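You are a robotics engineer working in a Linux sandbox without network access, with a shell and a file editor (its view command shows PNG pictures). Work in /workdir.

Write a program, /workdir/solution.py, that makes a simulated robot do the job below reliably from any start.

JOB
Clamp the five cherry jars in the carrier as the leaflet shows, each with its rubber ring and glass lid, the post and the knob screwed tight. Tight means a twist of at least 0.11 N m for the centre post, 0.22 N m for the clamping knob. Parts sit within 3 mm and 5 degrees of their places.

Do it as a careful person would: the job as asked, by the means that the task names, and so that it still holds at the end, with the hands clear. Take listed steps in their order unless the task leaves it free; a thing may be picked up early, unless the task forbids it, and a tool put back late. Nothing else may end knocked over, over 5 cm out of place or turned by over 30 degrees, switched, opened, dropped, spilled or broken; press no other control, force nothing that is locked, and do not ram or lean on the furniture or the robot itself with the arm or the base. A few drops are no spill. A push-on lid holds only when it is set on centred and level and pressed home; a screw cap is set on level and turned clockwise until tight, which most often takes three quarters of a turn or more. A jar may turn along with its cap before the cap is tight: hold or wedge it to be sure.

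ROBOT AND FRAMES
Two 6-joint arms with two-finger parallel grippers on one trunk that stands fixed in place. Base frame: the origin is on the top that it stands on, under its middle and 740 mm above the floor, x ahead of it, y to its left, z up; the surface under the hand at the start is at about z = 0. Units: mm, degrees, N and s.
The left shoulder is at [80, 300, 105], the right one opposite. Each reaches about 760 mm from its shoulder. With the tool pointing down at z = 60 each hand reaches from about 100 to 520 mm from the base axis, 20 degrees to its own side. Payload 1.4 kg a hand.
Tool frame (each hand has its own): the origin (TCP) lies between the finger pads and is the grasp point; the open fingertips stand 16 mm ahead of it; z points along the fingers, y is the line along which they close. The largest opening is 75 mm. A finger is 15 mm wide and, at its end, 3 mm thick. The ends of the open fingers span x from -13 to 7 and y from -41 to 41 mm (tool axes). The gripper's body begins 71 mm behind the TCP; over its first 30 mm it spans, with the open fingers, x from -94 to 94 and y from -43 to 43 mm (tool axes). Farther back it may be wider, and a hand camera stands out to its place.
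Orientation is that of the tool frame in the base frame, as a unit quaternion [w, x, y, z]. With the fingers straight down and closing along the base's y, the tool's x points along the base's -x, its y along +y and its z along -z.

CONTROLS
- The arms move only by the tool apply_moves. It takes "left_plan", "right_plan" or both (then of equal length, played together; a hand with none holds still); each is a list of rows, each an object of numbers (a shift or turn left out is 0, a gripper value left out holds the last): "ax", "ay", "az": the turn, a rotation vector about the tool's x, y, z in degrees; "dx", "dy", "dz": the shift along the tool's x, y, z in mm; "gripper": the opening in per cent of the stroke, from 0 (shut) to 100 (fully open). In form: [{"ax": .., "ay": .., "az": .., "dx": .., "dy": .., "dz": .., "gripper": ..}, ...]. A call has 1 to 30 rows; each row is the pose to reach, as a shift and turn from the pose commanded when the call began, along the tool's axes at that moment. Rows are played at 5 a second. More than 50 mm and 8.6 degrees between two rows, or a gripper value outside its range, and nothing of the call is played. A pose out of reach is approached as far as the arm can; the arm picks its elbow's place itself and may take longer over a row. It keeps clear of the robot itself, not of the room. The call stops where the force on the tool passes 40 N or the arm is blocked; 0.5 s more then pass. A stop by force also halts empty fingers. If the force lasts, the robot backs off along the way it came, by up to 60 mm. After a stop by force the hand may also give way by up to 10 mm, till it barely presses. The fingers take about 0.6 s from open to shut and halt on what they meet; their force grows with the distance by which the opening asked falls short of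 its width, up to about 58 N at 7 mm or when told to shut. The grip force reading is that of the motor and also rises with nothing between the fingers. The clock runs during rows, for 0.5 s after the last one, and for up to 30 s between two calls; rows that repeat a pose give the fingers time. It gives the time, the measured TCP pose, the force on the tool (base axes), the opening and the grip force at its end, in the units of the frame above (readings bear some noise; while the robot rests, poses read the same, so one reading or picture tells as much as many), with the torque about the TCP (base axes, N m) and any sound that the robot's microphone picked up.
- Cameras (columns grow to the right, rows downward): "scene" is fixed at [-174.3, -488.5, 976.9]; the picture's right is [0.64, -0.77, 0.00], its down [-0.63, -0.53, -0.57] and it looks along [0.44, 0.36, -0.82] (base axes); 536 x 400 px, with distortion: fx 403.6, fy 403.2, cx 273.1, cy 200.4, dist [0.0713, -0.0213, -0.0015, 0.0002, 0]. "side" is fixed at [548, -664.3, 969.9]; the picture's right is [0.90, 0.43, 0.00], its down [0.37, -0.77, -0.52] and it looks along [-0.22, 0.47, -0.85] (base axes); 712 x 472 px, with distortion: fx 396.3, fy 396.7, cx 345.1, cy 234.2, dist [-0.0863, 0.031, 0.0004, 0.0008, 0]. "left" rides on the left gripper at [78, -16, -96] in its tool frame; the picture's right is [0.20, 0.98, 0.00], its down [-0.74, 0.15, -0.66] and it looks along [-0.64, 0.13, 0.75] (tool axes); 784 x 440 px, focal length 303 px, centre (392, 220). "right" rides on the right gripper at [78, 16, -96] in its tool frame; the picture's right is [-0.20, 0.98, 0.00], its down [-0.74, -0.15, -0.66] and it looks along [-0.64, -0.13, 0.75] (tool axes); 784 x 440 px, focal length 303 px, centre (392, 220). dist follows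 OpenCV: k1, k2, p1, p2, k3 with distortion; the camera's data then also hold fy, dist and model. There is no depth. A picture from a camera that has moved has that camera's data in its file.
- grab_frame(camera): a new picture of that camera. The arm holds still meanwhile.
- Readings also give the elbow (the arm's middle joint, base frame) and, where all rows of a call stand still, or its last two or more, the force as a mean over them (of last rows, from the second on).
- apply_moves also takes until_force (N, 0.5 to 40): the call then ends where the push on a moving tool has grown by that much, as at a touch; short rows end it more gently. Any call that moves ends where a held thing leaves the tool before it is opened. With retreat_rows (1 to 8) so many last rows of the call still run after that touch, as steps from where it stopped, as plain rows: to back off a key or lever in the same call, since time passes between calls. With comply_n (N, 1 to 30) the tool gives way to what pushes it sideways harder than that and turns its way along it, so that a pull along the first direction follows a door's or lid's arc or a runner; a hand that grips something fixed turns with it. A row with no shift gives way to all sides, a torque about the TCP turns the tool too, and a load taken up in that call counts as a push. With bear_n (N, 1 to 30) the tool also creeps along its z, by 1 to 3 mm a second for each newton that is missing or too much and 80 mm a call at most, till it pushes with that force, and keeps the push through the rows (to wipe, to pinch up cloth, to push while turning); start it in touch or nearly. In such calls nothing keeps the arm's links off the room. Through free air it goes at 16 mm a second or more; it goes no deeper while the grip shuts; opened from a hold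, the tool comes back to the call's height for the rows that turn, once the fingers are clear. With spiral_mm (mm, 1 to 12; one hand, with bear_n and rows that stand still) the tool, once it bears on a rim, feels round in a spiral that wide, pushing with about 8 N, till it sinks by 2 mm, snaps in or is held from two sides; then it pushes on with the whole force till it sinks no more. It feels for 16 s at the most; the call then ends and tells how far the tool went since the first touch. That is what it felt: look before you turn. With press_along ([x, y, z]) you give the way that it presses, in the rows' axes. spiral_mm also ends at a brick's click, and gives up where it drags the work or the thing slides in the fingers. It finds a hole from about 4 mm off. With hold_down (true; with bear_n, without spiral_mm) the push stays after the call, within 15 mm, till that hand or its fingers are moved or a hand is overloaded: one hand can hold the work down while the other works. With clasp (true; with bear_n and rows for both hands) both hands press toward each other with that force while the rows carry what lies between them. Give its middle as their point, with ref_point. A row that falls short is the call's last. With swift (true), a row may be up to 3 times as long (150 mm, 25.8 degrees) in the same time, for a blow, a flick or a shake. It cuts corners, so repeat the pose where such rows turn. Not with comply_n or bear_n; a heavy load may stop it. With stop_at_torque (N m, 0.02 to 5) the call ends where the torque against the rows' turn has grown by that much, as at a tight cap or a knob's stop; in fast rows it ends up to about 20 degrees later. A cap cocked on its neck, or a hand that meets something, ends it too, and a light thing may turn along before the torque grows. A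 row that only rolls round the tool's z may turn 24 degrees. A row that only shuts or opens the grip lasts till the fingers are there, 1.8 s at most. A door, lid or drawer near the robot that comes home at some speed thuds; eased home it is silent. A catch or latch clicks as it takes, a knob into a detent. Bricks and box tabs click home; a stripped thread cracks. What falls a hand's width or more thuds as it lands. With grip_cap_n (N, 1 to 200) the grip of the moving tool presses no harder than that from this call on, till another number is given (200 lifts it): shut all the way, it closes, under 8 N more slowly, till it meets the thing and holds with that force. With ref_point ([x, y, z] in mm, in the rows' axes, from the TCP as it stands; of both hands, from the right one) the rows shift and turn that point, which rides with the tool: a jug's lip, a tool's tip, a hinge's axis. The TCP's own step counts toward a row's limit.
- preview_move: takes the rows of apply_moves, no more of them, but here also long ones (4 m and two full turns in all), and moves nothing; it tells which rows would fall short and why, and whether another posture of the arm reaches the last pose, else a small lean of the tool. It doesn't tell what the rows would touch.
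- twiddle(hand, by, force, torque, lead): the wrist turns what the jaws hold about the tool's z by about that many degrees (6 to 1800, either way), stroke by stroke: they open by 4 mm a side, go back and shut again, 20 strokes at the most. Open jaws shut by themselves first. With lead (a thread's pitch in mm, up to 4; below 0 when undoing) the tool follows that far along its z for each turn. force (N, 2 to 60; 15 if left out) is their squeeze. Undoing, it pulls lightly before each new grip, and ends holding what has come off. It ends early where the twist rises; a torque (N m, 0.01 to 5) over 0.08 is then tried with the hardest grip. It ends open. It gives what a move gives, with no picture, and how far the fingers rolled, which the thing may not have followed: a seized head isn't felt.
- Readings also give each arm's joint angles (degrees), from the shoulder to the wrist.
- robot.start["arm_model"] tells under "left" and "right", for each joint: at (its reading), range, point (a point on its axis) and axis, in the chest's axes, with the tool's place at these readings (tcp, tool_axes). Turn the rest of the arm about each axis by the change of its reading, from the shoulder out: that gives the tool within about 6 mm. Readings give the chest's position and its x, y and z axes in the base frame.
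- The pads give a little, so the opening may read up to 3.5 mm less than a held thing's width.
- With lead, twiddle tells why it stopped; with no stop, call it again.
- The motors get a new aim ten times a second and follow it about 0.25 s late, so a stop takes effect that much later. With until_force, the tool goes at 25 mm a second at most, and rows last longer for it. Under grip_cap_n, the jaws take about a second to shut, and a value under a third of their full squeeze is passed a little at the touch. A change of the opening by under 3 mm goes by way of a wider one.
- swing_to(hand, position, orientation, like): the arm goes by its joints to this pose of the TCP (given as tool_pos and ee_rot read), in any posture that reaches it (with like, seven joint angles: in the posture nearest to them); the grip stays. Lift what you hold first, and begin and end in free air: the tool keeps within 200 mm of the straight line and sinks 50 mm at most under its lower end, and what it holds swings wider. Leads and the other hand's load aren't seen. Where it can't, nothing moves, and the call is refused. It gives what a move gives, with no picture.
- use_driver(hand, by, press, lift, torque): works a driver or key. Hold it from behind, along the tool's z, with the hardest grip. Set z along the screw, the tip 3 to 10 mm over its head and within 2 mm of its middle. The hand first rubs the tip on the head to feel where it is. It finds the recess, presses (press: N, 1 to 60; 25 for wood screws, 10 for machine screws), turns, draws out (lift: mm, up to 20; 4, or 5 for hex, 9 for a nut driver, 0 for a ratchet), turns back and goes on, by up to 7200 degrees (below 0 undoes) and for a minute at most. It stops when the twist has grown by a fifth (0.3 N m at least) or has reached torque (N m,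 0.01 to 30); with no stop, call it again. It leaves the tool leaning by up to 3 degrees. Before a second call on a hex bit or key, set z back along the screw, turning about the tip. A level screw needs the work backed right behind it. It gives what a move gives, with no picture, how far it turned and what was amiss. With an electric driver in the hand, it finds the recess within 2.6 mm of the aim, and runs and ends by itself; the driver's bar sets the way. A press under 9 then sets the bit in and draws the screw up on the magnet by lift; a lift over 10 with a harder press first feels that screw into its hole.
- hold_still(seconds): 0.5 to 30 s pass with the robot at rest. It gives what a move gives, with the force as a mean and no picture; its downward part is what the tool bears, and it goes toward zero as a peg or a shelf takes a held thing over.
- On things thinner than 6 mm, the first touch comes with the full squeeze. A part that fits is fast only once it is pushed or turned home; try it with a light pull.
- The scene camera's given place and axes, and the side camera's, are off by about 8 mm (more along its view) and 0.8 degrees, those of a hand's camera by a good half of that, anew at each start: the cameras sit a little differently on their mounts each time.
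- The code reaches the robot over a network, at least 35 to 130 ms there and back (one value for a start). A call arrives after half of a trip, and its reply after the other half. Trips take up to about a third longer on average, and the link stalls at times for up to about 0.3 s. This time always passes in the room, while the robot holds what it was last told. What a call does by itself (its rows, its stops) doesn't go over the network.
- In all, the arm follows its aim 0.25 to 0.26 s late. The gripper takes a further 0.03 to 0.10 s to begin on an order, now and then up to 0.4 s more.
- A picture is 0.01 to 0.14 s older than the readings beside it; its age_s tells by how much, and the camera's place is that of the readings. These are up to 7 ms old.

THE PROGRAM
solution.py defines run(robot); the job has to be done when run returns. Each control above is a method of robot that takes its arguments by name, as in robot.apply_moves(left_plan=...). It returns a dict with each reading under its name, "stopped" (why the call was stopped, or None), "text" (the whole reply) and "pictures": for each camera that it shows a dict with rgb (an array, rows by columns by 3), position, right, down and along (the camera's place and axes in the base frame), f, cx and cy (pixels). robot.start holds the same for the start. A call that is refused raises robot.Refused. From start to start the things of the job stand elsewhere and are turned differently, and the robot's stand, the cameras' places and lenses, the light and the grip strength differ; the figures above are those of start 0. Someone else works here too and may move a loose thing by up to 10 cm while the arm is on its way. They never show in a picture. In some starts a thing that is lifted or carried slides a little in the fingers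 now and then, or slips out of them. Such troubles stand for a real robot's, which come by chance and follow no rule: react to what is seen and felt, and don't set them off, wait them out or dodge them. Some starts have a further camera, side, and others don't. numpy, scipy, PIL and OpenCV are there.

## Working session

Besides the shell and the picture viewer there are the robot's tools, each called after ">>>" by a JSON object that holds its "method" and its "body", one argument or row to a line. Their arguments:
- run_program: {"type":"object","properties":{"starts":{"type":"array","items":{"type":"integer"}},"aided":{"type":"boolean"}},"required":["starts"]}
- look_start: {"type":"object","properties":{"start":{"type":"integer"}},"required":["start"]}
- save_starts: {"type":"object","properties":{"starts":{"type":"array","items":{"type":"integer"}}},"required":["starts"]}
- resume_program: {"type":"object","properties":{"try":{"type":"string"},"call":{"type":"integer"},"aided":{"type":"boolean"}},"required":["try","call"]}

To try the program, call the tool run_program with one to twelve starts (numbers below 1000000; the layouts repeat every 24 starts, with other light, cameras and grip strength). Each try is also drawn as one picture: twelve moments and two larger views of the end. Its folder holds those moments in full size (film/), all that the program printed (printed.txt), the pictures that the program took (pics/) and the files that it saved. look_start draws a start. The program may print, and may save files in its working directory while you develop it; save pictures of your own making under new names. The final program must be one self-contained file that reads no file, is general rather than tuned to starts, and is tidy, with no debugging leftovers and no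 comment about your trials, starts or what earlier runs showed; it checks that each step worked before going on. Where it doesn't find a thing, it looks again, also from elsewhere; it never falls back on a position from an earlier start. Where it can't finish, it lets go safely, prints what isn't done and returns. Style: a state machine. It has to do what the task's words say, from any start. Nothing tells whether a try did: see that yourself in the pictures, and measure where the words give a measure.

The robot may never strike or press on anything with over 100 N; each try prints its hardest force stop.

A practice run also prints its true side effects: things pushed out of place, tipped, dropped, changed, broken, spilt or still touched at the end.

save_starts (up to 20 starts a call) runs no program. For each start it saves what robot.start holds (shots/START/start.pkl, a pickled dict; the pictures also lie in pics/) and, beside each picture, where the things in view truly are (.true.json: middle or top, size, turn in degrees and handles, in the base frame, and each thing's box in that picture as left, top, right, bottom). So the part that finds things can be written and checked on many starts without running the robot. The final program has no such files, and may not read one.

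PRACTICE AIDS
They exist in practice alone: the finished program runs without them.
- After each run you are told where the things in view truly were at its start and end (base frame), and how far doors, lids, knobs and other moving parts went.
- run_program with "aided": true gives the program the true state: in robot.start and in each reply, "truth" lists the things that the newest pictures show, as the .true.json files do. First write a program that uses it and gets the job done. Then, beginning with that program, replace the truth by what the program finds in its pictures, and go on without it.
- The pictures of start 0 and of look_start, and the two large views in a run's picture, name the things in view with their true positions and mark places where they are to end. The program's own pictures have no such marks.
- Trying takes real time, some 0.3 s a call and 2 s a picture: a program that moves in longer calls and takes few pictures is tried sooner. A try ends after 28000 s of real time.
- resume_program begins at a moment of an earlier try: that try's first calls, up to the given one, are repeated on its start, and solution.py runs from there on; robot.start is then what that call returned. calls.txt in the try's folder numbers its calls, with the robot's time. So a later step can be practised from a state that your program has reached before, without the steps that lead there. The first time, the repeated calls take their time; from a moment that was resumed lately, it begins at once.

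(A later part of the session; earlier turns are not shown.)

```bash
cd /workdir; cat src/c_parts.py src/d_picture.py src/e_belief.py
```

```text
# ---------------------------------------------------------------- the parts, each in a frame at the middle of its underside

FIVE = np.arange(5) * 72.
POCKET_RADIUS, RACK_HEIGHT = 66., 16.
POCKETS = polar(POCKET_RADIUS, FIVE).T

SOLIDS = {
    "carrier": [Tube(103, 0, 8, step=5), Tube(3.7, 8, 14.2)] + [Tube(32.1, 8, 22, 29, at, 4) for at in POCKETS],
    "jar": [Filling(25.6, 4, 61.2), Filling(19.5, 61.2, 70), Glass(28, 0, 65), Glass(22.2, 65, 72.5)],
    "ring": [Tube(28.5, 0, 3, 23), Prism(bar(26.5, 37.5, 11.7), 0, 3, 1.5)],
    "lid": [Tube(28.4, .7, 13)],
    "star": [Tube(14.05, 4.3, 24, 4.5)] + [Prism(bar(10, POCKET_RADIUS, 13.8, angle), 4.3, 6.7, 5) for angle in FIVE]
            + [Tube(11.8, 1.5, 6.8, 0, at, 3) for at in POCKETS],
    "washer": [Tube(12, 0, 10, 4.1, step=1.5)],
    "knob": [Tube(18.2, 12.7, 24, step=2), Tube(10.7, 0, 12.7, step=2)],
    "stand": [Tube(27.8, 0, 7), Tube(20, 7, 24, 11.7)],
    "post": [Prism(polar(10.5, np.arange(0, 360, 60)).T, 0, 79), Tube(3.65, 79, 123.7, step=2)],
}
# Upright columns (x, y, radius, top) that cover each kind.
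COLUMNS = {
    "carrier": [(0, 0, 103, 8), (0, 0, 4, 14.5)] + [(*at, 32.5, 22) for at in POCKETS],
    "jar": [(0, 0, 28, 66), (0, 0, 22.5, 75)],
    "ring": [(0, 0, 28.5, 3), (32, 0, 7.5, 3)],
    "lid": [(0, 0, 28.5, 13)],
    "star": [(0, 0, 14, 24)] + [(*polar(r, angle), width, 7) for angle in FIVE
                                for r, width in ((24, 7), (36, 7), (48, 7), (66, 11.5))],
    "washer": [(0, 0, 12, 10)],
    "knob": [(0, 0, 18.5, 24)],
    "stand": [(0, 0, 28, 7), (0, 0, 20, 24)],
    "post": [(0, 0, 10.5, 79), (0, 0, 5, 124)],
}
RADIUS = {kind: max(np.hypot(x, y) + radius for x, y, radius, _ in columns) for kind, columns in COLUMNS.items()}
RADIUS["ring"] = 29.
HEIGHT = {kind: max(column[3] for column in columns) for kind, columns in COLUMNS.items()}
COUNT = {kind: 5 if kind in ("jar", "ring", "lid") else 1 for kind in SOLIDS}
# The turn after which a kind looks the same again; 0 for round ones.
PERIOD = dict.fromkeys(SOLIDS, 0) | {"carrier": 72, "ring": 360, "star": 72, "post": 60}
# How much less sharp than usual a kind's outline is, and how much later than its nearness suggests it is measured.
VAGUE = {"jar": 2, "stand": 2, "lid": 1.5, "post": 1.5, "knob": 1.5, "star": 1.3}
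TRICKY = {"post": 4, "jar": 2, "stand": 2, "knob": 1.5, "washer": 1.5}


# ---------------------------------------------------------------- pictures and outline fitting

FOCAL, CENTRE, SIZE = 303.2, np.array([391.5, 219.5]), np.array([784, 440])
MIRROR = np.diag([1., -1., 1., 1.])


def project(points):
    return points[..., :2] / np.maximum(points[..., 2:], 1) * FOCAL + CENTRE


def rays_of(pixels):
    return np.c_[(pixels - CENTRE) / FOCAL, np.ones(len(pixels))]


def sample(image, pixels):
    pixels = pixels.astype(np.float32)
    return cv2.remap(image, pixels[..., 0], pixels[..., 1], cv2.INTER_LINEAR)


def blurred(image, sigma):
    return cv2.GaussianBlur(image, (0, 0), sigma)


def ramp(x, zero, one):
    return np.clip((x - zero) / (one - zero), 0, 1)


# How much a pixel looks like each kind, from its log redness, blueness and lightness against the table's.
COLOURS = {
    "ring": lambda red, blue, light: ramp(red, .25, .85) * ramp(blue, -.1, -.28),
    "jar": lambda red, blue, light: ramp(red, .04, .36) * ramp(light, -.15, -.6) * ramp(blue, -.24, -.13),
    "lid": lambda red, blue, light: ramp(red, -.01, -.27) * ramp(blue, .25, .08),
    "star": lambda red, blue, light: ramp(blue, .05, .68),
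    "washer": lambda red, blue, light: ramp(blue, -.07, -.48) * ramp(red, .5, .35),
    "knob": lambda red, blue, light: ramp(light, -.5, -1.7) * ramp(np.abs(red), .45, .28) * ramp(blue, .4, .2),
    "stand": lambda red, blue, light: ramp(red, .03, .19) * ramp(red, .45, .3) * ramp(blue, 0, -.1) * ramp(blue, -.45, -.3),
}


class Picture:
    """A hand camera's picture, with the maps that outlines are matched against."""

    def __init__(self, rgb, table_tint=None):
        self.smooth = blurred(rgb.astype(np.float32), .7)
        log = np.log(self.smooth + 6)
        red, blue, light = log[..., 0] - log[..., 1], log[..., 2] - log[..., 1], log.mean(2)
        bright = light > np.percentile(light, 40)
        self.tint = np.array([np.median(red[bright]), np.median(blue[bright])])
        tint = self.tint if table_tint is None else table_tint.astype(np.float32)
        self.colour = red - tint[0], blue - tint[1], light - np.median(light[bright])
        self.hidden = np.zeros(light.shape, bool)
        root = blurred(np.log(self.smooth + 40), .6)
        gx, gy = cv2.Scharr(root, -1, 1, 0) / 32, cv2.Scharr(root, -1, 0, 1) / 32
        energy = (gx ** 2 + gy ** 2).mean(2)
        floor = 5 * np.percentile(energy, 35) + 3e-5
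        self.maps = {("edges", 0): np.dstack([(gx ** 2 - gy ** 2).mean(2), 2 * (gx * gy).mean(2)])
                     / (energy + floor)[..., None]}

    def map(self, kind, blur=0):
        """Likeness to a kind's colour, or for "edges" the doubled direction of the edges."""
        if (kind, blur) not in self.maps:
            self.maps[kind, blur] = blurred(self.map(kind), blur) if blur else COLOURS[kind](*self.colour)
        return self.maps[kind, blur]

    def shows(self, points):
        """Which points (camera frame) lie in the picture and beside the fingers."""
        pixels = project(points)
        inside = (points[:, 2] > 20) & (np.abs(pixels - CENTRE) < SIZE / 2 - 5).all(1)
        column, row = np.clip(pixels, 0, SIZE - 1).astype(int).T
        return inside & ~self.hidden[row, column]


class Outline:
    """The visible edge points of a kind at pose T in the camera frame; others are (kind, pose) that may hide it."""

    def __init__(self, picture, kind, T, others=()):
        self.picture, self.kind, self.T = picture, kind, T
        solids, eye = SOLIDS[kind], inv(T)[:3, 3]
        edges = [solid.edges(eye) for solid in solids]
        points, tangents = (np.vstack(part) for part in zip(*edges))
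        veiled = np.repeat([isinstance(solid, Filling) for solid in solids], [len(edge[0]) for edge in edges])
        index = np.flatnonzero(first_hit(solids, eye, points - eye) > 1 - .6 / norm(points - eye))
        whole = len(index)
        index = index[picture.shows(apply(T, points[index]))]
        for other, pose in others:
            rays = apply(T, points[index]) @ pose[:3, :3]
            index = index[first_hit(SOLIDS[other], inv(pose)[:3, 3], rays) > 1]
        self.share = len(index) / max(whole, 1)
        pixels = project(apply(T, points[index]))
        along = project(apply(T, points[index] + .1 * tangents[index])) - pixels
        normals = along[:, ::-1] * [1, -1] / (norm(along)[:, None] + 1e-9)
        behind, ahead = (np.isfinite(first_hit(solids, eye, rays_of(pixels + k * normals) @ T[:3, :3])) for k in (-.4, .4))
        normals[ahead & ~behind] *= -1
        keep = (behind != ahead) | ~veiled[index]
        self.index, self.points, self.pixels, self.normals = index[keep], points[index[keep]], pixels[keep], normals[keep]
        self.coloured = (behind != ahead)[keep] & (kind in COLOURS)
        # From close by, the cherries look pale through a jar's thick foot.
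        self.colourful = ramp(norm(eye), 210, 300) if kind == "jar" else 1

    def moved(self, steps, every=1):
        """Pixels of the points under each of several small steps (shift and turn in the thing's axes)."""
        points = self.points[::every]
        return project(apply(self.T, points + steps[:, None, :3] + np.cross(np.radians(steps[:, None, 3:]), points)))

    def edge_support(self, pixels, blur, every):
        normals = self.normals[::every]
        doubled = np.c_[normals[:, 0] ** 2 - normals[:, 1] ** 2, 2 * normals.prod(1)]
        return (sample(self.picture.map("edges", blur), pixels) * doubled).sum(2).mean(1)

    def support(self, pixels, blur, every=1):
        """How well the picture bears out the outline at these pixels: (edge, colour) between 0 and 1."""
        normals, coloured = self.normals[::every], self.coloured[::every]
        edge = self.edge_support(pixels, blur, every)
        if not coloured.any():
            return edge, edge
        likeness, reach = self.picture.map(self.kind, blur), max(blur, 2.) * normals[coloured]
        pixels = pixels[:, coloured]
        return edge, (sample(likeness, pixels - reach) - sample(likeness, pixels + reach)).mean(1)

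    def offsets(self, reach):
        """Distance along each normal to the picture's edge, and whether there is one."""
        steps = np.arange(-reach - 2, reach + 2.01, .5)
        line = self.pixels[:, None] + steps[:, None] * self.normals[:, None]
        along = (self.normals[:, ::-1] * [1, -1])[:, None]
        profile = sum(sample(self.picture.smooth, line + k * along) for k in (-1, 0, 1)) / 3
        slope = norm(profile[:, 2:] - profile[:, :-2])
        before, here, after = slope[:, 2:-4], slope[:, 3:-3], slope[:, 4:-2]
        merit = np.sqrt(here) * (here >= before) * (here >= after) * (here > 4) * np.exp(-.5 * (steps[4:-4] / reach) ** 2)
        if self.coloured.any():
            likeness = sample(self.picture.map(self.kind), line)
            fall = likeness[:, :-8] - likeness[:, 8:] + likeness[:, 2:-6] - likeness[:, 6:-2]
            merit = np.where(self.coloured[:, None], merit * np.where(fall > .25, fall, 0), merit)
        best = np.arange(len(merit)), merit.argmax(1)
        bend = np.minimum(before[best] - 2 * here[best] + after[best], -1e-6)
        return steps[4:-4][best[1]] + .25 * np.clip((before[best] - after[best]) / bend, -2, 2), merit[best] > 0

    def jacobian(self):
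        """Pixels that each point moves along its normal for a small step."""
        depth = apply(self.T, self.points)[:, 2:]
        push = np.c_[self.normals * FOCAL, -((self.pixels - CENTRE) * self.normals).sum(1)] / depth @ self.T[:3, :3]
        return np.c_[push, np.radians(np.cross(self.points, push))]


def root_of(covariance):
    values, vectors = np.linalg.eigh(covariance)
    return vectors * np.sqrt(np.maximum(values, 0))


def search(outline, root, seed):
    """Coarse to fine sampling for the best step; steps are root @ (standard normal draws).

    Seed 0 starts widely; any other starts narrowly, from the best of many draws.
    """
    rng = np.random.default_rng(seed)
    every = len(outline.points) // 120 + 1
    mean, spread = np.zeros(6), 1.3 * np.eye(6)
    if seed:
        draws = rng.normal(size=(3000, 6)) @ spread
        edge = outline.edge_support(outline.moved(draws @ root.T, every), 1, every)
        mean, spread = draws[edge.argmax()], .08 * spread
    for _ in range(9):
        draws = mean + rng.normal(size=(300, 6)) @ spread.T
        pixels = outline.moved(draws @ root.T, every)
        scatter = np.sqrt(pixels.var(0).mean())
        if scatter < .6:
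            break
        blur = int(2 ** np.clip(np.round(np.log2(scatter / 2.5)), 0, 3))
        edge, colour = outline.support(pixels, blur, every)
        elite = draws[np.argsort(.002 * norm(draws) ** 2 - edge - colour * outline.colourful)[:16]]
        mean = (elite[:4].mean(0) + elite.mean(0)) / 2
        spread = root_of(.8 * np.cov(elite.T) + .12 * spread @ spread.T)
    return root @ mean


class Fit:
    """Pose of a kind in a picture, from a guess T and its covariance in the thing's axes.

    step leads from T to the pose found; information and pull state what the picture alone says about the step.
    """

    EDGE_NOISE, COMMON_NOISE = .5, np.array([.2, .2, .3])

    def __init__(self, picture, kind, T, covariance, others=(), seed=0):
        self.edge = self.colour = self.surprise = self.agreement = 0.
        self.outline = Outline(picture, kind, T, others)
        if not self.in_view:
            return
        root = root_of(covariance)
        self.step = search(self.outline, root, seed)
        for reach in (3., 2.5, 2., 1.5, 1.5):
            self.outline = Outline(picture, kind, T @ pose_of(self.step), others)
            if not self.in_view:
                return
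            self.refine(root, reach)
        self.edge, self.colour = (score[0] for score in self.outline.support(self.outline.pixels[None], 0))
        self.colour = max(self.colour, .15 * (1 - self.outline.colourful))

    @property
    def quality(self):
        return min(self.edge, self.colour)

    @property
    def score(self):
        return self.edge + self.agreement - .01 * self.surprise ** 2 if self.in_view else 0.

    @property
    def in_view(self):
        return len(self.outline.points) > 20 and self.outline.share > .2

    @property
    def good(self):
        return self.edge > .45 and self.colour > .1 and self.agreement > .3 and self.surprise < 10 * self.agreement

    @property
    def absent(self):
        return self.outline.share > .6 and len(self.outline.points) > 20 and min(self.edge / .4, self.colour / .07) < 1

    def refine(self, root, reach):
        """One robust Gauss-Newton step; a common shift and swell of the outline are allowed for."""
        outline = self.outline
        offsets, found = outline.offsets(reach)
        own = outline.jacobian()
        vague = VAGUE.get(outline.kind, 1)
        J = np.c_[own, np.c_[outline.normals, outline.coloured] * self.COMMON_NOISE * vague]
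        wanted, miss = offsets + own @ self.step, offsets
        spacing = np.median(norm(np.diff(outline.pixels, axis=0)))
        for _ in range(3):
            weight = found * min(spacing / 5, 1) / (vague * self.EDGE_NOISE * (1 + (miss / (.6 * reach)) ** 2)) ** 2
            H, g = J.T @ (J * weight[:, None]), J.T @ (weight * wanted)
            common = np.linalg.inv(H[6:, 6:] + np.eye(3))
            self.information = H[:6, :6] - H[:6, 6:] @ common @ H[6:, :6]
            self.pull = g[:6] - H[:6, 6:] @ common @ g[6:]
            draw = np.linalg.solve(np.eye(6) + root.T @ self.information @ root, root.T @ self.pull)
            self.step = root @ draw
            miss = wanted - J @ np.r_[self.step, common @ (g[6:] - H[6:, :6] @ self.step)]
        self.surprise = norm(draw)
        self.agreement = np.mean(found & (np.abs(miss) < .7))


# ---------------------------------------------------------------- the hand's own fingers in its camera

FINGER_RIM = np.array([[5.29, 24.3, -59.53], [6.79, 22.54, -48.18], [6.62, 7.36, -11.44], [6.45, 2.75, 15.26],
                       [6.94, -.05, 15.62], [-4.44, -.04, 15.76], [-17.15, 0., 1.76], [-40.16, 1.53, -23.67],
                       [-50.96, 2.27, -35.73]])
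FINGER_ROOT = np.array([[7, 0, -72], [7, 25, -72], [-94, 0, -60], [-94, 25, -60], [-70, 0, -48]])
PALM = np.array([[x, y, z] for x in (-94, 9) for y in (-62, 62) for z in (-66, -90)])


def nominal_mount(hand):
    return CAMERA if hand == "right" else MIRROR @ CAMERA @ np.diag([-1., 1., 1., 1.])


def finger_mask(mount, gap):
    """The pixels that the hand covers in its own camera."""
    mask = np.zeros(SIZE[::-1], np.uint8)
    finger = np.vstack([FINGER_RIM, FINGER_ROOT]) + [0, gap / 2, 0]
    for part in (finger[2:8], finger[[0, 1, 2, 7, 8, 9, 10, 11, 12, 13]], PALM):
        for side in (1, -1):
            pixels = project(apply(inv(mount), part * [1, side, 1]))
            cv2.fillConvexPoly(mask, cv2.convexHull(np.round(pixels).astype(np.int32)), 1)
    return cv2.dilate(mask, np.ones((9, 9), np.uint8)) > 0


def find_mount(hand, images, gap):
    """Where the camera truly sits on the hand, from the outline of the open fingers."""
    grey = np.mean([np.log(blurred(rgb.mean(2, np.float32), .7) + 20) for rgb in images], 0)
    rim = FINGER_RIM + [0, gap / 2, 0]
    lines = [segment(*(rim[i:i + 2] * [1, side, 1])[::side], 2.2) for side in (1, -1) for i in range(1, len(rim) - 1)]
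    points, tangents = (np.vstack(part) for part in zip(*lines))

    def pixels(mounts, along=0.):
        return project(apply(inv(mounts), points + along * tangents))

    nominal = nominal_mount(hand)
    along = pixels(nominal, .01) - pixels(nominal)
    normals = along[:, ::-1] * [-1, 1] / norm(along)[:, None]
    mounts = shift(*np.reshape(np.meshgrid(*[np.arange(-16, 16.1, 1.5)] * 3), (3, -1))) @ nominal
    soft, at = blurred(grey, 1.5), pixels(mounts)
    contrast = (sample(soft, at + 3 * normals) - sample(soft, at - 3 * normals)).mean(1)
    error = difference(mounts[contrast.argmax()], nominal)
    prior = np.diag(1 / np.array([6, 6, 6, .35, .35, .35]) ** 2)
    for reach in (6, 4, 3, 2, 2, 2):
        at = pixels(nudged(nominal, error))
        steps = np.arange(-reach - 1, reach + 1.01, .25)
        profile = np.exp(sample(grey, at[:, None] + steps[:, None] * normals[:, None]))
        slope = profile[:, 4:] - profile[:, :-4]
        peak = np.maximum(slope - .8 * slope.max(1, keepdims=True), 0) + 1e-9
        offsets = peak @ steps[2:-2] / peak.sum(1)
        J = np.stack([((pixels(nudged(nominal, error + .01 * d)) - at) * normals).sum(1) / .01 for d in np.eye(6)], 1)
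        weight = (slope.max(1) > 12) / (.3 * (1 + (3 * offsets / reach) ** 2)) ** 2
        error += np.linalg.solve(J.T @ (J * weight[:, None]) + prior, J.T @ (weight * offsets) - prior @ error)
    return nudged(nominal, error)


# ---------------------------------------------------------------- what is believed about arms and things

class Belief:
    """Kalman filter over small errors. Each owner has some slots and takes its corrections itself."""

    def __init__(self):
        self.covariance = np.zeros((0, 0))
        self.owners = []

    def enrol(self, owner, count):
        self.owners.append(owner)
        self.covariance = np.pad(self.covariance, (0, count))
        return np.arange(len(self.covariance) - count, len(self.covariance))

    def dismiss(self, owner):
        self.owners.remove(owner)
        self.covariance = np.delete(np.delete(self.covariance, owner.slots, 0), owner.slots, 1)
        for other in self.owners:
            other.slots = other.slots - len(owner.slots) * (other.slots[0] > owner.slots[0])

    def age(self, slots, keep, noise):
        """Keep so much of the old errors in these slots and add new ones."""
        self.covariance[slots] *= keep
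        self.covariance[:, slots] *= keep
        self.covariance[np.ix_(slots, slots)] += noise

    def spread(self, A):
        return A @ self.covariance @ A.T

    def update(self, A, information, pull):
        cross = self.covariance @ A.T
        gain = cross @ np.linalg.inv(np.eye(len(A)) + information @ A @ cross)
        self.covariance -= gain @ information @ cross.T
        self.covariance = (self.covariance + self.covariance.T) / 2
        correction = gain @ pull
        for owner in self.owners:
            owner.correct(correction[owner.slots])


class Arm:
    """Where a tool truly is, given its motors' readings."""

    # Joint zeros, joint gains, sag under weight, shift and tilt of the base, shift of the tool, and a passing rest.
    ZERO, GAIN, SAG, BASE, TOOL, REST = (slice(6 * i, 6 * i + 6) for i in range(6))
    MEAN = np.array([0, .45, .5, .5, 0, 0, 0, 0, 0, 0, -.3, 0, 0, 0, 0, 0, 0, 0,
                     3, 0, -.5, 0, -.9, 0, 0, 0, 0, 0, 0, 0, 0, 0, 0, 0, 0, 0])
    SIGMA = np.array([.6, .6, .7, 2.2, 2, 2.2, .15, .3, .3, .3, .3, .2, 0, .5, .5, 1, 1.5, 0,
                      12, 8, 2.5, .25, .4, 0, .7, .7, .9, .15, .15, .1, .7, .7, .7, .22, .22, .18])
    USUAL = np.array([0., 24.7, 75., 80., 0., 0.])

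    def __init__(self, belief, hand):
        self.belief, self.hand, self.errors = belief, hand, self.MEAN.astype(float)
        self.slots = belief.enrol(self, len(self.MEAN))
        self.q, self.gap, self.bears, self.held = self.USUAL, 75., 0., None
        self.mount, self.tints, self.barred = nominal_mount(hand), [], np.zeros((0, 6))
        self.usual_levers = self.levers(self.USUAL)
        belief.age(self.slots, 0, np.diag(self.SIGMA ** 2))

    def trust_usual_posture(self):
        """The readings are about right for the TCP's place in the usual posture."""
        read = forward(self.hand, self.USUAL)
        A = (adjoint(shift(*-read[:3, 3])) @ self.jacobian(self.USUAL))[:3]
        self.belief.update(A, np.eye(3) / 2.5 ** 2, (read - self.true_pose(self.USUAL))[:3, 3] / 2.5 ** 2)

    def correct(self, correction):
        self.errors = self.errors + correction

    def axes(self, q):
        """Direction of each joint's axis, a point on it, and the tool's pose."""
        frames = links(self.hand, q)
        directions = [sign * frame[..., :3, axis] for frame, axis, sign
                      in zip(frames, (Z, Y, Y, Y, X, Z), (1, 1, 1, 1, -1, -1))]
        return np.stack(directions, -2), np.stack([frame[..., :3, 3] for frame in frames[:6]], -2), frames[6]

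    def levers(self, q):
        """Lever of the hand's weight about each joint, in units of 300 mm."""
        directions, origins, tool = self.axes(q)
        return np.cross(apply(tool, np.array([[-40., 0., -90.]])) - origins, directions)[..., 2] / 300

    def terms(self, q):
        return np.ones_like(q), np.radians(q - self.USUAL), self.levers(q) - self.usual_levers

    def joint_errors(self, q):
        return sum(term * self.errors[part] for term, part in zip(self.terms(q), (self.ZERO, self.GAIN, self.SAG)))

    def outer_errors(self):
        """Small poses before and after the chain of joints."""
        base = shift(*base_of(self.hand))
        return base @ pose_of(self.errors[self.BASE]) @ inv(base), pose_of(self.errors[self.TOOL] + self.errors[self.REST])

    def true_links(self, q):
        before, after = self.outer_errors()
        frames = [before @ frame for frame in links(self.hand, q + self.joint_errors(q))]
        return frames[:6] + [frames[6] @ after]

    def true_pose(self, q):
        return self.true_links(q)[6]

    def joints_for(self, T):
        """The readings at which the tool truly is at T."""
        before, after = self.outer_errors()
        q = inverse(self.hand, inv(before) @ T @ inv(after))
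        return q - self.joint_errors(q - self.errors[self.ZERO])

    @property
    def pose(self):
        return self.true_pose(self.q)

    @property
    def camera(self):
        return self.pose @ self.mount

    def jacobian(self, q=None):
        q = self.q if q is None else q
        directions, origins, tool = self.axes(q)
        turns = np.c_[np.radians(np.cross(origins, directions)), directions].T
        J = np.zeros((6, len(self.belief.covariance)))
        J[:, self.slots] = np.hstack([turns * term for term in self.terms(q)]
                                     + [adjoint(shift(*base_of(self.hand))), adjoint(tool), adjoint(tool)])
        return J

    def moved_to(self, q):
        keep = np.exp(-norm(q - self.q) / 20 - .02)
        self.errors[self.REST] *= keep
        self.belief.age(self.slots[self.REST], keep, np.diag((1 - keep ** 2) * self.SIGMA[self.REST] ** 2))
        self.q = q


class Thing:
    """A part or other object; its pose is kept in the frame of what carries it (None for the table)."""

    def __init__(self, belief, kind, pose, sigma, parent=None):
        self.belief, self.kind = belief, kind
        self.slots = belief.enrol(self, 6)
        self.credit = 0.
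        self.seen = self.strayed = self.placed = False
        self.put(pose, sigma, parent)

    def put(self, local, sigma, parent=None):
        """Start afresh at a pose in the parent's frame; sigma is along the parent's axes."""
        self.local, self.parent = local, parent
        self.belief.age(self.slots, 0, self.noise(sigma))

    def noise(self, sigma):
        A = np.kron(np.eye(2), self.local[:3, :3].T)
        return A @ np.diag(np.square(sigma)) @ A.T

    def loosen(self, sigma):
        self.belief.age(self.slots, 1, self.noise(sigma))

    def correct(self, correction):
        self.local = self.local @ pose_of(correction)

    @property
    def pose(self):
        return self.local if self.parent is None else self.parent.pose @ self.local

    @property
    def at(self):
        return self.pose[:3, 3]

    def jacobian(self):
        J = np.zeros((6, len(self.belief.covariance))) if self.parent is None else self.parent.jacobian()
        J[:, self.slots] += adjoint(self.pose)
        return J
```

```bash
cd /workdir; cat src/f_scene.py src/f_tfallen.py
```

```text
# ---------------------------------------------------------------- finding and following things in pictures

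TABLE_STEP, TABLE_CORNER, TABLE_SIZE = 2.5, np.array([-120., -900.]), (370, 720)

# Per kind: height at which it shows best from above, inner and outer radius there, radius that tells its turn.
FOOTPRINTS = {"carrier": (22, 28, 34, POCKET_RADIUS), "ring": (2, 23, 29, 33), "lid": (9, 0, 27, 0),
              "star": (6, 0, 22, 45), "jar": (45, 0, 24, 0), "washer": (7, 0, 12, 0), "knob": (17, 0, 17, 0),
              "stand": (10, 0, 26, 0)}
# Spots on a ring's tab, beside and beyond it, and last on the ring's wall, with their weights.
TAB_SPOTS = np.array([[x, y, 1.5, 1 / 9] for x in (31, 33, 35) for y in (-4, 0, 4)]
                     + [[x, y, 1.5, -1 / 6] for x, y in ((32, -8), (35, -8), (32, 8), (35, 8), (42, -3), (42, 3))]
                     + [[25.75, 0, 3, 0]])


def flat(xy, yaw=0.):
    """Sigma of a thing that stays level on what it stands on."""
    return [xy, xy, 0, 0, 0, yaw]


def from_above(image, camera, height):
    """The image laid onto a level plane, with x along its columns and y along its rows."""
    plane = inv(camera)[:3] @ np.array([[TABLE_STEP, 0, TABLE_CORNER[0]], [0, TABLE_STEP, TABLE_CORNER[1]],
                                        [0, 0, height], [0, 0, 1]])
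    lens = np.array([[FOCAL, 0, CENTRE[0]], [0, FOCAL, CENTRE[1]], [0, 0, 1]])
    laid = cv2.warpPerspective(image, lens @ plane, TABLE_SIZE, flags=cv2.INTER_LINEAR | cv2.WARP_INVERSE_MAP)
    depth = plane[2, 0] * np.arange(TABLE_SIZE[0]) + plane[2, 1] * np.arange(TABLE_SIZE[1])[:, None] + plane[2, 2]
    return laid * ((depth > 40) & (depth < 640))


def band(inner, outer):
    """Averaging kernel over a circular band, and the direction of each of its cells."""
    reach = int(outer / TABLE_STEP) + 1
    y, x = np.mgrid[-reach:reach + 1, -reach:reach + 1] * TABLE_STEP
    cells = (np.hypot(x, y) >= inner) & (np.hypot(x, y) <= outer)
    return cells / cells.sum(), np.arctan2(y, x)


def candidates(picture, camera, kind, floor):
    """Poses at which the picture suggests a thing of this kind standing on that level, best first."""
    height, inner, outer, turn_radius = FOOTPRINTS[kind]
    kernel, direction = band(inner, outer)
    yaws = np.arange(0, PERIOD[kind], 4.) if turn_radius else np.zeros(1)
    spokes = polar(turn_radius / TABLE_STEP, yaws[:, None] + np.arange(0, 360, PERIOD[kind] or 360)).transpose(1, 2, 0)
    if kind == "carrier":
        laid = from_above(np.log(picture.smooth.mean(2) + 40), camera, floor + height)
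        gx, gy = cv2.Scharr(laid, -1, 1, 0) / 32, cv2.Scharr(laid, -1, 0, 1) / 32
        energy = gx ** 2 + gy ** 2 + 3e-4
        laid = (cv2.filter2D((gx ** 2 - gy ** 2) / energy, -1, kernel * np.cos(2 * direction))
                + cv2.filter2D(2 * gx * gy / energy, -1, kernel * np.sin(2 * direction)))
        laid = cv2.dilate(laid, np.ones((3, 3), np.uint8))
        response = np.max([np.mean([np.roll(laid, -np.round(spoke[::-1]).astype(int), (0, 1)) for spoke in five], 0)
                           for five in spokes], 0)
    else:
        laid = from_above(picture.map(kind) * ~picture.hidden, camera, floor + height)
        response = cv2.filter2D(laid, -1, kernel) - cv2.filter2D(laid, -1, band(outer + 5, outer + 12)[0])
    response = blurred(response, 1)
    peaks = np.argwhere((response == cv2.dilate(response, np.ones((17, 17), np.uint8))) & (response > .2))
    for row, column in sorted(peaks, key=lambda peak: -response[tuple(peak)])[:2 + 2 * COUNT[kind]]:
        yaw = yaws[sample(laid, spokes + [column, row]).sum(1).argmax()]
        yield upright([*(TABLE_CORNER + TABLE_STEP * np.array([column, row])), floor], yaw)


LEAFLET_LEAN, LEAFLET_STEP = 29.5, 4.
# The leaflet's drawings: across, up, radius, darkness.
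LEAFLET_BLOTS = [(-101, 52, 37, .5), (101, 52, 34, 1), (-152, 130, 28, .4), (-50, 133, 29, .6), (50, 112, 18, .6),
                 (152, 112, 16, .5), (150, 145, 11, 1.5), (-152, 222, 31, .6), (-52, 212, 23, .4), (50, 220, 28, .4),
                 (150, 220, 28, .3)] + [(across, 289, 9, .6) for across in range(-190, 90, 14)]


def find_leaflet(views):
    """Pose of the leaflet's lower edge, from (picture, camera pose) pairs."""
    up, across = np.mgrid[0:308:LEAFLET_STEP, -212:213:LEAFLET_STEP]
    pattern = np.max([darkness * (np.hypot(across - a, up - b) < radius) for a, b, radius, darkness in LEAFLET_BLOTS], 0)
    pattern = blurred(pattern.astype(np.float32), 1)
    pattern -= blurred(pattern, 6)
    maps = []
    for picture, camera in views:
        light, shown = np.clip(picture.colour[2], -1.5, .3), (~picture.hidden).astype(np.float32)
        maps.append((np.dstack([blurred(light, 1), shown]), inv(camera)))
    lens = np.array([[FOCAL, 0, CENTRE[0]], [0, FOCAL, CENTRE[1]], [0, 0, 1]])
    grid = np.array([[0, 0, 0], [-LEAFLET_STEP, 0, 720], [0, LEAFLET_STEP, 0], [0, 0, 1]])

    def best_at(x, yaw):
        frame, total = upright([x, 0, 0], yaw), 0
        for image, view in maps:
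            plane = view[:3] @ frame @ turn(Y, LEAFLET_LEAN) @ grid
            laid = cv2.warpPerspective(image, lens @ plane, (361, len(up)), flags=cv2.INTER_LINEAR | cv2.WARP_INVERSE_MAP)
            shown = (laid[..., 1] > .99) & (plane[2, 0] * np.arange(361) + plane[2, 1] * up[:, :1] / LEAFLET_STEP + plane[2, 2] > 60)
            shown = shown.astype(np.float32)
            total += shown * np.clip(blurred(laid[..., 0] * shown, 6) / (blurred(shown, 6) + 1e-6) - laid[..., 0], -.3, .3)
        scores = cv2.matchTemplate(total, pattern, cv2.TM_CCORR)[0]
        return scores.max() * (1 - .01 * abs(yaw)), x, yaw, frame @ shift(y=720 - 212 - LEAFLET_STEP * scores.argmax())
    best = max((best_at(x, 0) for x in range(400, 760, 12)), key=lambda hit: hit[0])
    for step in (2, 1):
        best = max((best_at(best[1] + 4 * step * i, best[2] + 2 * step * j) for i in (-1, 0, 1) for j in (-1, 0, 1)), key=lambda hit: hit[0])
    return best[3]


def to_easel(leaflet, points):
    """Distance, or a little less, from points to the wedge that the leaflet stands as."""
    x, y, z = np.moveaxis(apply(inv(leaflet), points), -1, 0)
    sine, cosine = polar(1, LEAFLET_LEAN)[::-1]
    return np.maximum.reduce([z * sine - x * cosine - 4, np.abs(y) - 216, z - 275, x - 260])


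class Scene:
    """The arms and things as far as the hand cameras have shown them."""

    def __init__(self):
        self.belief = Belief()
        self.arms = {hand: Arm(self.belief, hand) for hand in SIDE}
        for arm in self.arms.values():
            arm.trust_usual_posture()
        self.things, self.leaflet, self.rack = [], None, np.zeros((0, 4))

    def all(self, kind):
        return [thing for thing in self.things if thing.kind == kind]

    def one(self, kind):
        return next(iter(self.all(kind)), None)

    def wall(self):
        """How far ahead there is room for certain."""
        return max([690.] + [thing.at[0] + 45 for thing in self.things])

    def add(self, kind, pose, sigma, parent=None):
        self.things.append(Thing(self.belief, kind, pose, sigma, parent))
        return self.things[-1]

    def forget(self, thing):
        for child in [other for other in self.things if other.parent is thing]:
            self.forget(child)
        self.things.remove(thing)
        self.belief.dismiss(thing)

    def picture_of(self, arm, rgb):
        picture = Picture(rgb, np.median(arm.tints, 0) if arm.tints else None)
        picture.hidden = finger_mask(arm.mount, arm.gap)
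        return picture

    def link(self, arm, thing):
        """Matrix from the filter's errors to the step of a thing against the arm's camera."""
        return adjoint(inv(thing.pose)) @ (thing.jacobian() - arm.jacobian())

    def fit(self, camera, picture, kind, pose, covariance, skip=None, seed=0):
        view = inv(camera)
        T = view @ pose
        middle, size = apply(T, np.array([[0, 0, HEIGHT[kind] / 2]]))[0], np.hypot(RADIUS[kind], HEIGHT[kind] / 2)
        others = []
        for other in self.things:
            if other is not skip and other.credit > .5:
                place = view @ other.pose
                centre = apply(place, np.array([[0, 0, HEIGHT[other.kind] / 2]]))[0]
                reach = np.hypot(RADIUS[other.kind], HEIGHT[other.kind] / 2)
                along = np.clip(centre @ middle / (middle @ middle), 0, 1)
                if norm(centre - along * middle) < reach + size * along:
                    others.append((other.kind, place))
        return Fit(picture, kind, T, covariance, others, seed)

    def accept(self, arm, thing, fit):
        self.belief.update(self.link(arm, thing), fit.information, fit.pull)
        thing.credit = min(max(thing.credit, 0) + 2 * fit.quality * fit.outline.share, 4)
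        thing.seen = True
        if thing.kind == "ring":
            self.find_tab(arm, fit.outline.picture, thing)

    def find_tab(self, arm, picture, ring):
        """Turn a ring to where the picture shows its tab; in the hand it can have turned only a little."""
        angles = np.arange(-25., 26) if ring is arm.held else np.arange(-180., 180)
        points = apply(inv(arm.camera) @ ring.pose @ turn(Z, angles), TAB_SPOTS[:, :3])
        shown = picture.shows(points.reshape(-1, 3)).reshape(len(angles), -1).all(1)
        red, blue = (sample(colour, project(points)) for colour in picture.colour[:2])
        wall = max(np.percentile(red[:, -1], 70), .75)
        scores = ramp(red, .6 * wall, .9 * wall) * ramp(blue, -.1, -.28) @ TAB_SPOTS[:, 3] * shown
        best = angles[scores.argmax()]
        if scores.max() > max(.65, scores[np.abs(wrap(angles - best)) > 25].max(initial=0) + .25):
            angle = best + np.average(wrap(angles - best), weights=np.maximum(scores - .75 * scores.max(), 0))
            if abs(angle) > 2.5:
                ring.local = ring.local @ turn(Z, angle)
                ring.loosen(flat(0, 2))

    def measure(self, arm, picture, thing, doubt=None):
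        """Fit a thing where it is expected, or within doubt (a covariance) of there if that fits clearly better."""
        covariance = self.belief.spread(self.link(arm, thing))
        fit = self.fit(arm.camera, picture, thing.kind, thing.pose, covariance, thing)
        if doubt is not None and fit.in_view:
            rivals = [self.fit(arm.camera, picture, thing.kind, thing.pose, covariance + doubt, thing, seed) for seed in range(8)]
            rival = max(rivals, key=lambda rival: rival.score * rival.good)
            if rival.good and rival.score > fit.score + .22:
                self.belief.age(thing.slots, 1, doubt)
                fit, thing.strayed = rival, norm(rival.step * [1, 1, 1, .6, .6, 0]) > 1.5
        if fit.good:
            self.accept(arm, thing, fit)
        elif fit.absent:
            thing.credit = min(thing.credit, 2 if doubt is None else 0) - 200 / max(norm(fit.outline.T[:3, 3]), 200)

    def follow(self, arm, picture, doubts={}):
        """Measure all known things in the picture, the ones that show best first."""
        distance = {thing: norm(thing.at - arm.camera[:3, 3]) for thing in self.things}
        for thing in sorted(self.things, key=lambda thing: (distance[thing] - RADIUS[thing.kind]) * TRICKY.get(thing.kind, 1)):
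            thing.seen = thing.strayed = False
            if shows_well(arm.camera, thing.at) or distance[thing] < 200:
                self.measure(arm, picture, thing, doubts.get(thing))

    def sight(self, arm, picture, kind):
        """Guess and fit for each thing of a kind that stands loose in the picture and was not seen there yet."""
        floors = [0.] if kind != "ring" else [RACK_HEIGHT] if self.leaflet is None else [RACK_HEIGHT, 0.]
        for floor in floors:
            for pose in candidates(picture, arm.camera, kind, floor):
                taken = any(thing.seen and overlap(kind, pose, thing) for thing in self.things)
                if not taken and self.possible(arm, pose[:3, 3]):
                    doubt = np.add(flat(7 if kind == "jar" else 4, 4 * bool(PERIOD[kind])), [0, 0, 4, 1, 1, 0])
                    stale = next((thing for thing in self.all(kind) if overlap(kind, pose, thing)), None)
                    fit = self.fit(arm.camera, picture, kind, pose, np.diag(doubt ** 2), stale)
                    if fit.good and fit.outline.share > .5:
                        yield pose, fit

    def discover(self, arm, picture, kinds):
        """Add the things of these kinds that the picture shows and that are not known yet."""
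        for kind in kinds:
            for pose, fit in self.sight(arm, picture, kind):
                self.accept(arm, self.add(kind, pose, unplaced(kind)), fit)

    def missed(self, kind):
        """The loose things of a kind that the pictures no longer bear out."""
        return [thing for thing in self.all(kind)
                if thing.credit < .5 and not (thing.seen or thing.placed or isinstance(thing.parent, Arm))]

    def refind(self, arm, picture):
        """Take what shows in a new place for the nearest thing of its kind that is missed."""
        for kind in [kind for kind in FOOTPRINTS if self.missed(kind) or len(self.all(kind)) < COUNT[kind]]:
            for pose, fit in self.sight(arm, picture, kind):
                there = [thing for thing in self.all(kind) if overlap(kind, pose, thing)]
                if not there and len(self.all(kind)) < COUNT[kind]:
                    there = [self.add(kind, pose, unplaced(kind))]
                thing = min(there or self.missed(kind), key=lambda thing: norm(thing.at - pose[:3, 3]), default=None)
                if thing and not thing.placed and thing is not arm.held:
                    self.move(thing, pose)
                    self.accept(arm, thing, fit)

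    def move(self, thing, pose):
        """Put a thing elsewhere on the table; what it carries is taken to have turned as little as may be."""
        change = yaw_of(pose) - yaw_of(thing.pose)
        for child in [other for other in self.things if other.parent is thing]:
            child.local = turn(Z, wrap(change, PERIOD[thing.kind] or 1) - change) @ child.local
        thing.put(pose, unplaced(thing.kind))

    def possible(self, arm, point):
        """Whether a place is within reach, in good view, and clear of the robot's feet and the leaflet."""
        reach = min(norm((point - base_of(hand))[:2]) for hand in SIDE)
        ray = np.linspace(arm.camera[:3, 3], point, 30)
        return (70 < reach < 720 and norm(point[:2]) > 65 and shows_well(arm.camera, point)
                and (self.leaflet is None or to_easel(self.leaflet, ray).min() > 0))

    def prune(self, spare=0):
        """Forget the loose things that are least borne out where they overlap others or are too many."""
        kept = []
        for thing in sorted(self.things, key=lambda thing: (thing.parent is None, -thing.credit)):
            many = sum(other.kind == thing.kind for other in kept) >= COUNT[thing.kind] + spare * (thing.credit > 0)
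            clash = any(overlap(thing.kind, thing.pose, other) for other in kept if other.parent is None)
            if thing.parent is None and (many or clash):
                self.forget(thing)
            else:
                kept.append(thing)

    def survey(self, shots):
        """Build the scene from (arm, joint angles, image): find the things, then measure them all afresh."""
        start = self.belief.covariance.copy()
        for arm in self.arms.values():
            images = [rgb for owner, _, rgb in shots if owner is arm]
            arm.tints, arm.mount = [Picture(rgb).tint for rgb in images], find_mount(arm.hand, images, arm.gap)
        for arm, q, rgb in shots:
            arm.moved_to(q)
            picture = self.picture_of(arm, rgb)
            self.follow(arm, picture)
            self.discover(arm, picture, FOOTPRINTS)
            self.prune(spare=3)
        self.leaflet = find_leaflet((self.picture_of(arm, rgb), arm.true_pose(q) @ arm.mount) for arm, q, rgb in shots)
        for thing in [thing for thing in self.things if to_easel(self.leaflet, thing.at[None])[0] < -10]:
            self.forget(thing)
        self.prune(spare=1)
        self.belief.covariance = np.pad(start / 2, (0, len(self.belief.covariance) - len(start)))
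        for thing in self.things:
            thing.put(thing.local, flat(8, 3 * bool(PERIOD[thing.kind])))
            thing.credit = min(thing.credit, .6)
        for arm, q, rgb in shots:
            arm.moved_to(q)
            self.follow(arm, self.picture_of(arm, rgb))
        self.prune()
        rings = np.array(sorted((ring.at for ring in self.all("ring")), key=lambda at: at[1]))
        if len(rings) > 1:
            along = (rings[-1] - rings[0]) / norm(rings[-1] - rings[0])
            self.rack = np.array([[*at[:2], 17, RACK_HEIGHT]
                                  for at in segment(rings[0] - 30 * along, rings[-1] + 30 * along, 10)[0]])


def unplaced(kind):
    return np.add(flat(50, 30 * bool(PERIOD[kind])), [0, 0, .1, .05, .05, 0])


def shows_well(camera, point):
    """Whether a place is near enough, and seen steeply enough, to be measured."""
    ray = point - camera[:3, 3]
    return norm(ray) < 540 and -ray[2] > .3 * norm(ray) and ray @ camera[:3, 2] > 0


def overlap(kind, pose, thing):
    """Whether a thing of this kind at this pose would stand in another one's place."""
    radii = [min(RADIUS[k], 30) if k == "star" else RADIUS[k] for k in (kind, thing.kind)]
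    return norm((pose[:3, 3] - thing.at)[:2]) < .8 * sum(radii) and thing.at[2] < 40


# ---------------------------------------------------------------- finding a thing that has fallen

class View(NamedTuple):
    """A picture with the pose of its camera, and its maps (edges and colour) of what no known thing accounts for."""
    picture: Picture
    camera: np.ndarray
    maps: np.ndarray


def view_for(scene, thing, arm, gap, camera, rgb):
    picture = scene.picture_of(arm, rgb)
    picture.hidden = finger_mask(arm.mount, gap)
    known = picture.hidden.astype(np.uint8)
    for other in scene.all(thing.kind):
        points = apply(inv(camera) @ other.pose, skin(other.kind) * 1.1)
        if other is not thing and other.credit > .5 and points[:, 2].min() > 20:
            cv2.fillConvexPoly(known, cv2.convexHull(project(points).astype(np.int32)), 1)
    edges = picture.map("edges") * (1 - known[..., None])
    if thing.kind not in COLOURS:
        return View(picture, camera, np.dstack([edges, 0 * known]))
    colour = picture.map(thing.kind) * (1 - known)
    return View(picture, camera, np.dstack([edges * cv2.dilate(colour, np.ones((7, 7)))[..., None], colour]))


def probes(kind):
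    """A sample of a kind's edge points, and their tangents."""
    points, tangents = (np.vstack(part) for part in zip(*[solid.edges(np.array([1e3, 0, 0])) for solid in SOLIDS[kind]]))
    chosen = np.linspace(0, len(points) - 1, 48).astype(int)
    return points[chosen], tangents[chosen]


def guesses(thing, view, rng, count=8000):
    """Poses in any attitude that have one of their edge points on a telling pixel, near where the thing was lost."""
    kind, points = thing.kind, probes(thing.kind)[0]
    telling = (view.maps[..., 2] if kind in COLOURS else norm(view.maps)).ravel() ** 3 + 1e-9
    pixels = np.c_[np.unravel_index(rng.choice(telling.size, 8 * count, p=telling / telling.sum()), SIZE[::-1])][:, ::-1]
    rays, eye = rays_of(pixels) @ view.camera[:3, :3].T, view.camera[:3, 3]
    heights = rng.uniform(0, 1, len(rays)) ** 1.5 * (45 if kind == "post" else 125)
    spots = eye + rays * ((eye[2] - heights) / np.maximum(-rays[:, 2], .01))[:, None]
    spots = spots[norm((spots - thing.at)[:, :2]) < 220][:count]
    tilts = rng.uniform(*((72, 108) if kind == "post" else (0, 180)), len(spots))
    yaws, rolls = rng.uniform(0, 360, (2, len(spots)))
    return (shift(*spots.T) @ turn(Z, yaws) @ turn(Y, tilts) @ turn(Z, rolls)
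            @ shift(*-points[rng.integers(len(points), size=len(spots))].T))


def rating(kind, poses, views, blur):
    """How well edges and colour bear out each pose; nothing can lie under the table's top."""
    points, tangents = probes(kind)
    total = np.minimum(apply(poses, points)[..., 2].min(1) + 3, 0)
    for view in views:
        T = (inv(view.camera) @ poses).astype(np.float32)
        pixels = project(apply(T, points))
        x, y = np.moveaxis(project(apply(T, points + tangents)) - pixels, -1, 0)
        straight, skew, colour = np.moveaxis(sample(blurred(view.maps, blur), pixels), -1, 0)
        total += ((straight * (y * y - x * x) - 2 * skew * x * y) / (x * x + y * y + 1e-6) + colour / 2).mean(1)
    return total


def likely_poses(thing, views):
    """The few best poses, bred from many guesses in ever finer steps."""
    rng, kind = np.random.default_rng(0), thing.kind
    poses, middle = np.vstack([guesses(thing, view, rng) for view in views]), shift(z=HEIGHT[kind] / 2)
    ratings = np.hstack([rating(kind, part, views, 4) for part in np.array_split(poses, 6) if len(part)] + [[]])
    for keep, size in ((500, 6), (300, 5), (150, 4), (80, 3), (40, 2.2), (20, 1.6), (10, 1.2)) * bool(len(poses)):
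        steps = rng.normal(size=(24, 6)) * size * rng.uniform(.2, 1, (24, 1)) * [1, 1, 1, *[75 / max(RADIUS[kind], HEIGHT[kind] / 2)] * 3]
        steps = middle @ np.array([np.eye(4), *map(pose_of, steps)]) @ inv(middle)
        broods = poses[np.argsort(-ratings)[:keep], None] @ steps
        table = rating(kind, broods.reshape(-1, 4, 4), views, size / 1.5).reshape(broods.shape[:2])
        poses, ratings = broods[np.arange(len(broods)), table.argmax(1)], table.max(1)
    return poses


def locate(scene, thing, shots):
    """Pose of a thing that may lie anyhow, from several (arm, gap, camera pose, image), or None."""
    views, sigma = [view_for(scene, thing, *shot) for shot in shots], np.array([2, 2, 2, 4, 4, 4.])
    best, found = 0, None
    for pose in likely_poses(thing, views):
        for _ in range(2):
            fits = [scene.fit(view.camera, view.picture, thing.kind, pose, np.diag(sigma ** 2), thing) for view in views]
            fits = [fit for fit in fits if fit.in_view and fit.good]
            if len(fits) < 2:
                break
            information = sum((fit.information for fit in fits), np.diag(1 / sigma ** 2))
            pose = pose @ pose_of(np.linalg.solve(information, sum(fit.pull for fit in fits)))
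        else:
            score = sum(fit.score * np.sqrt(fit.outline.share) for fit in fits)
            if score > best:
                best, found = score, pose
    return found
```

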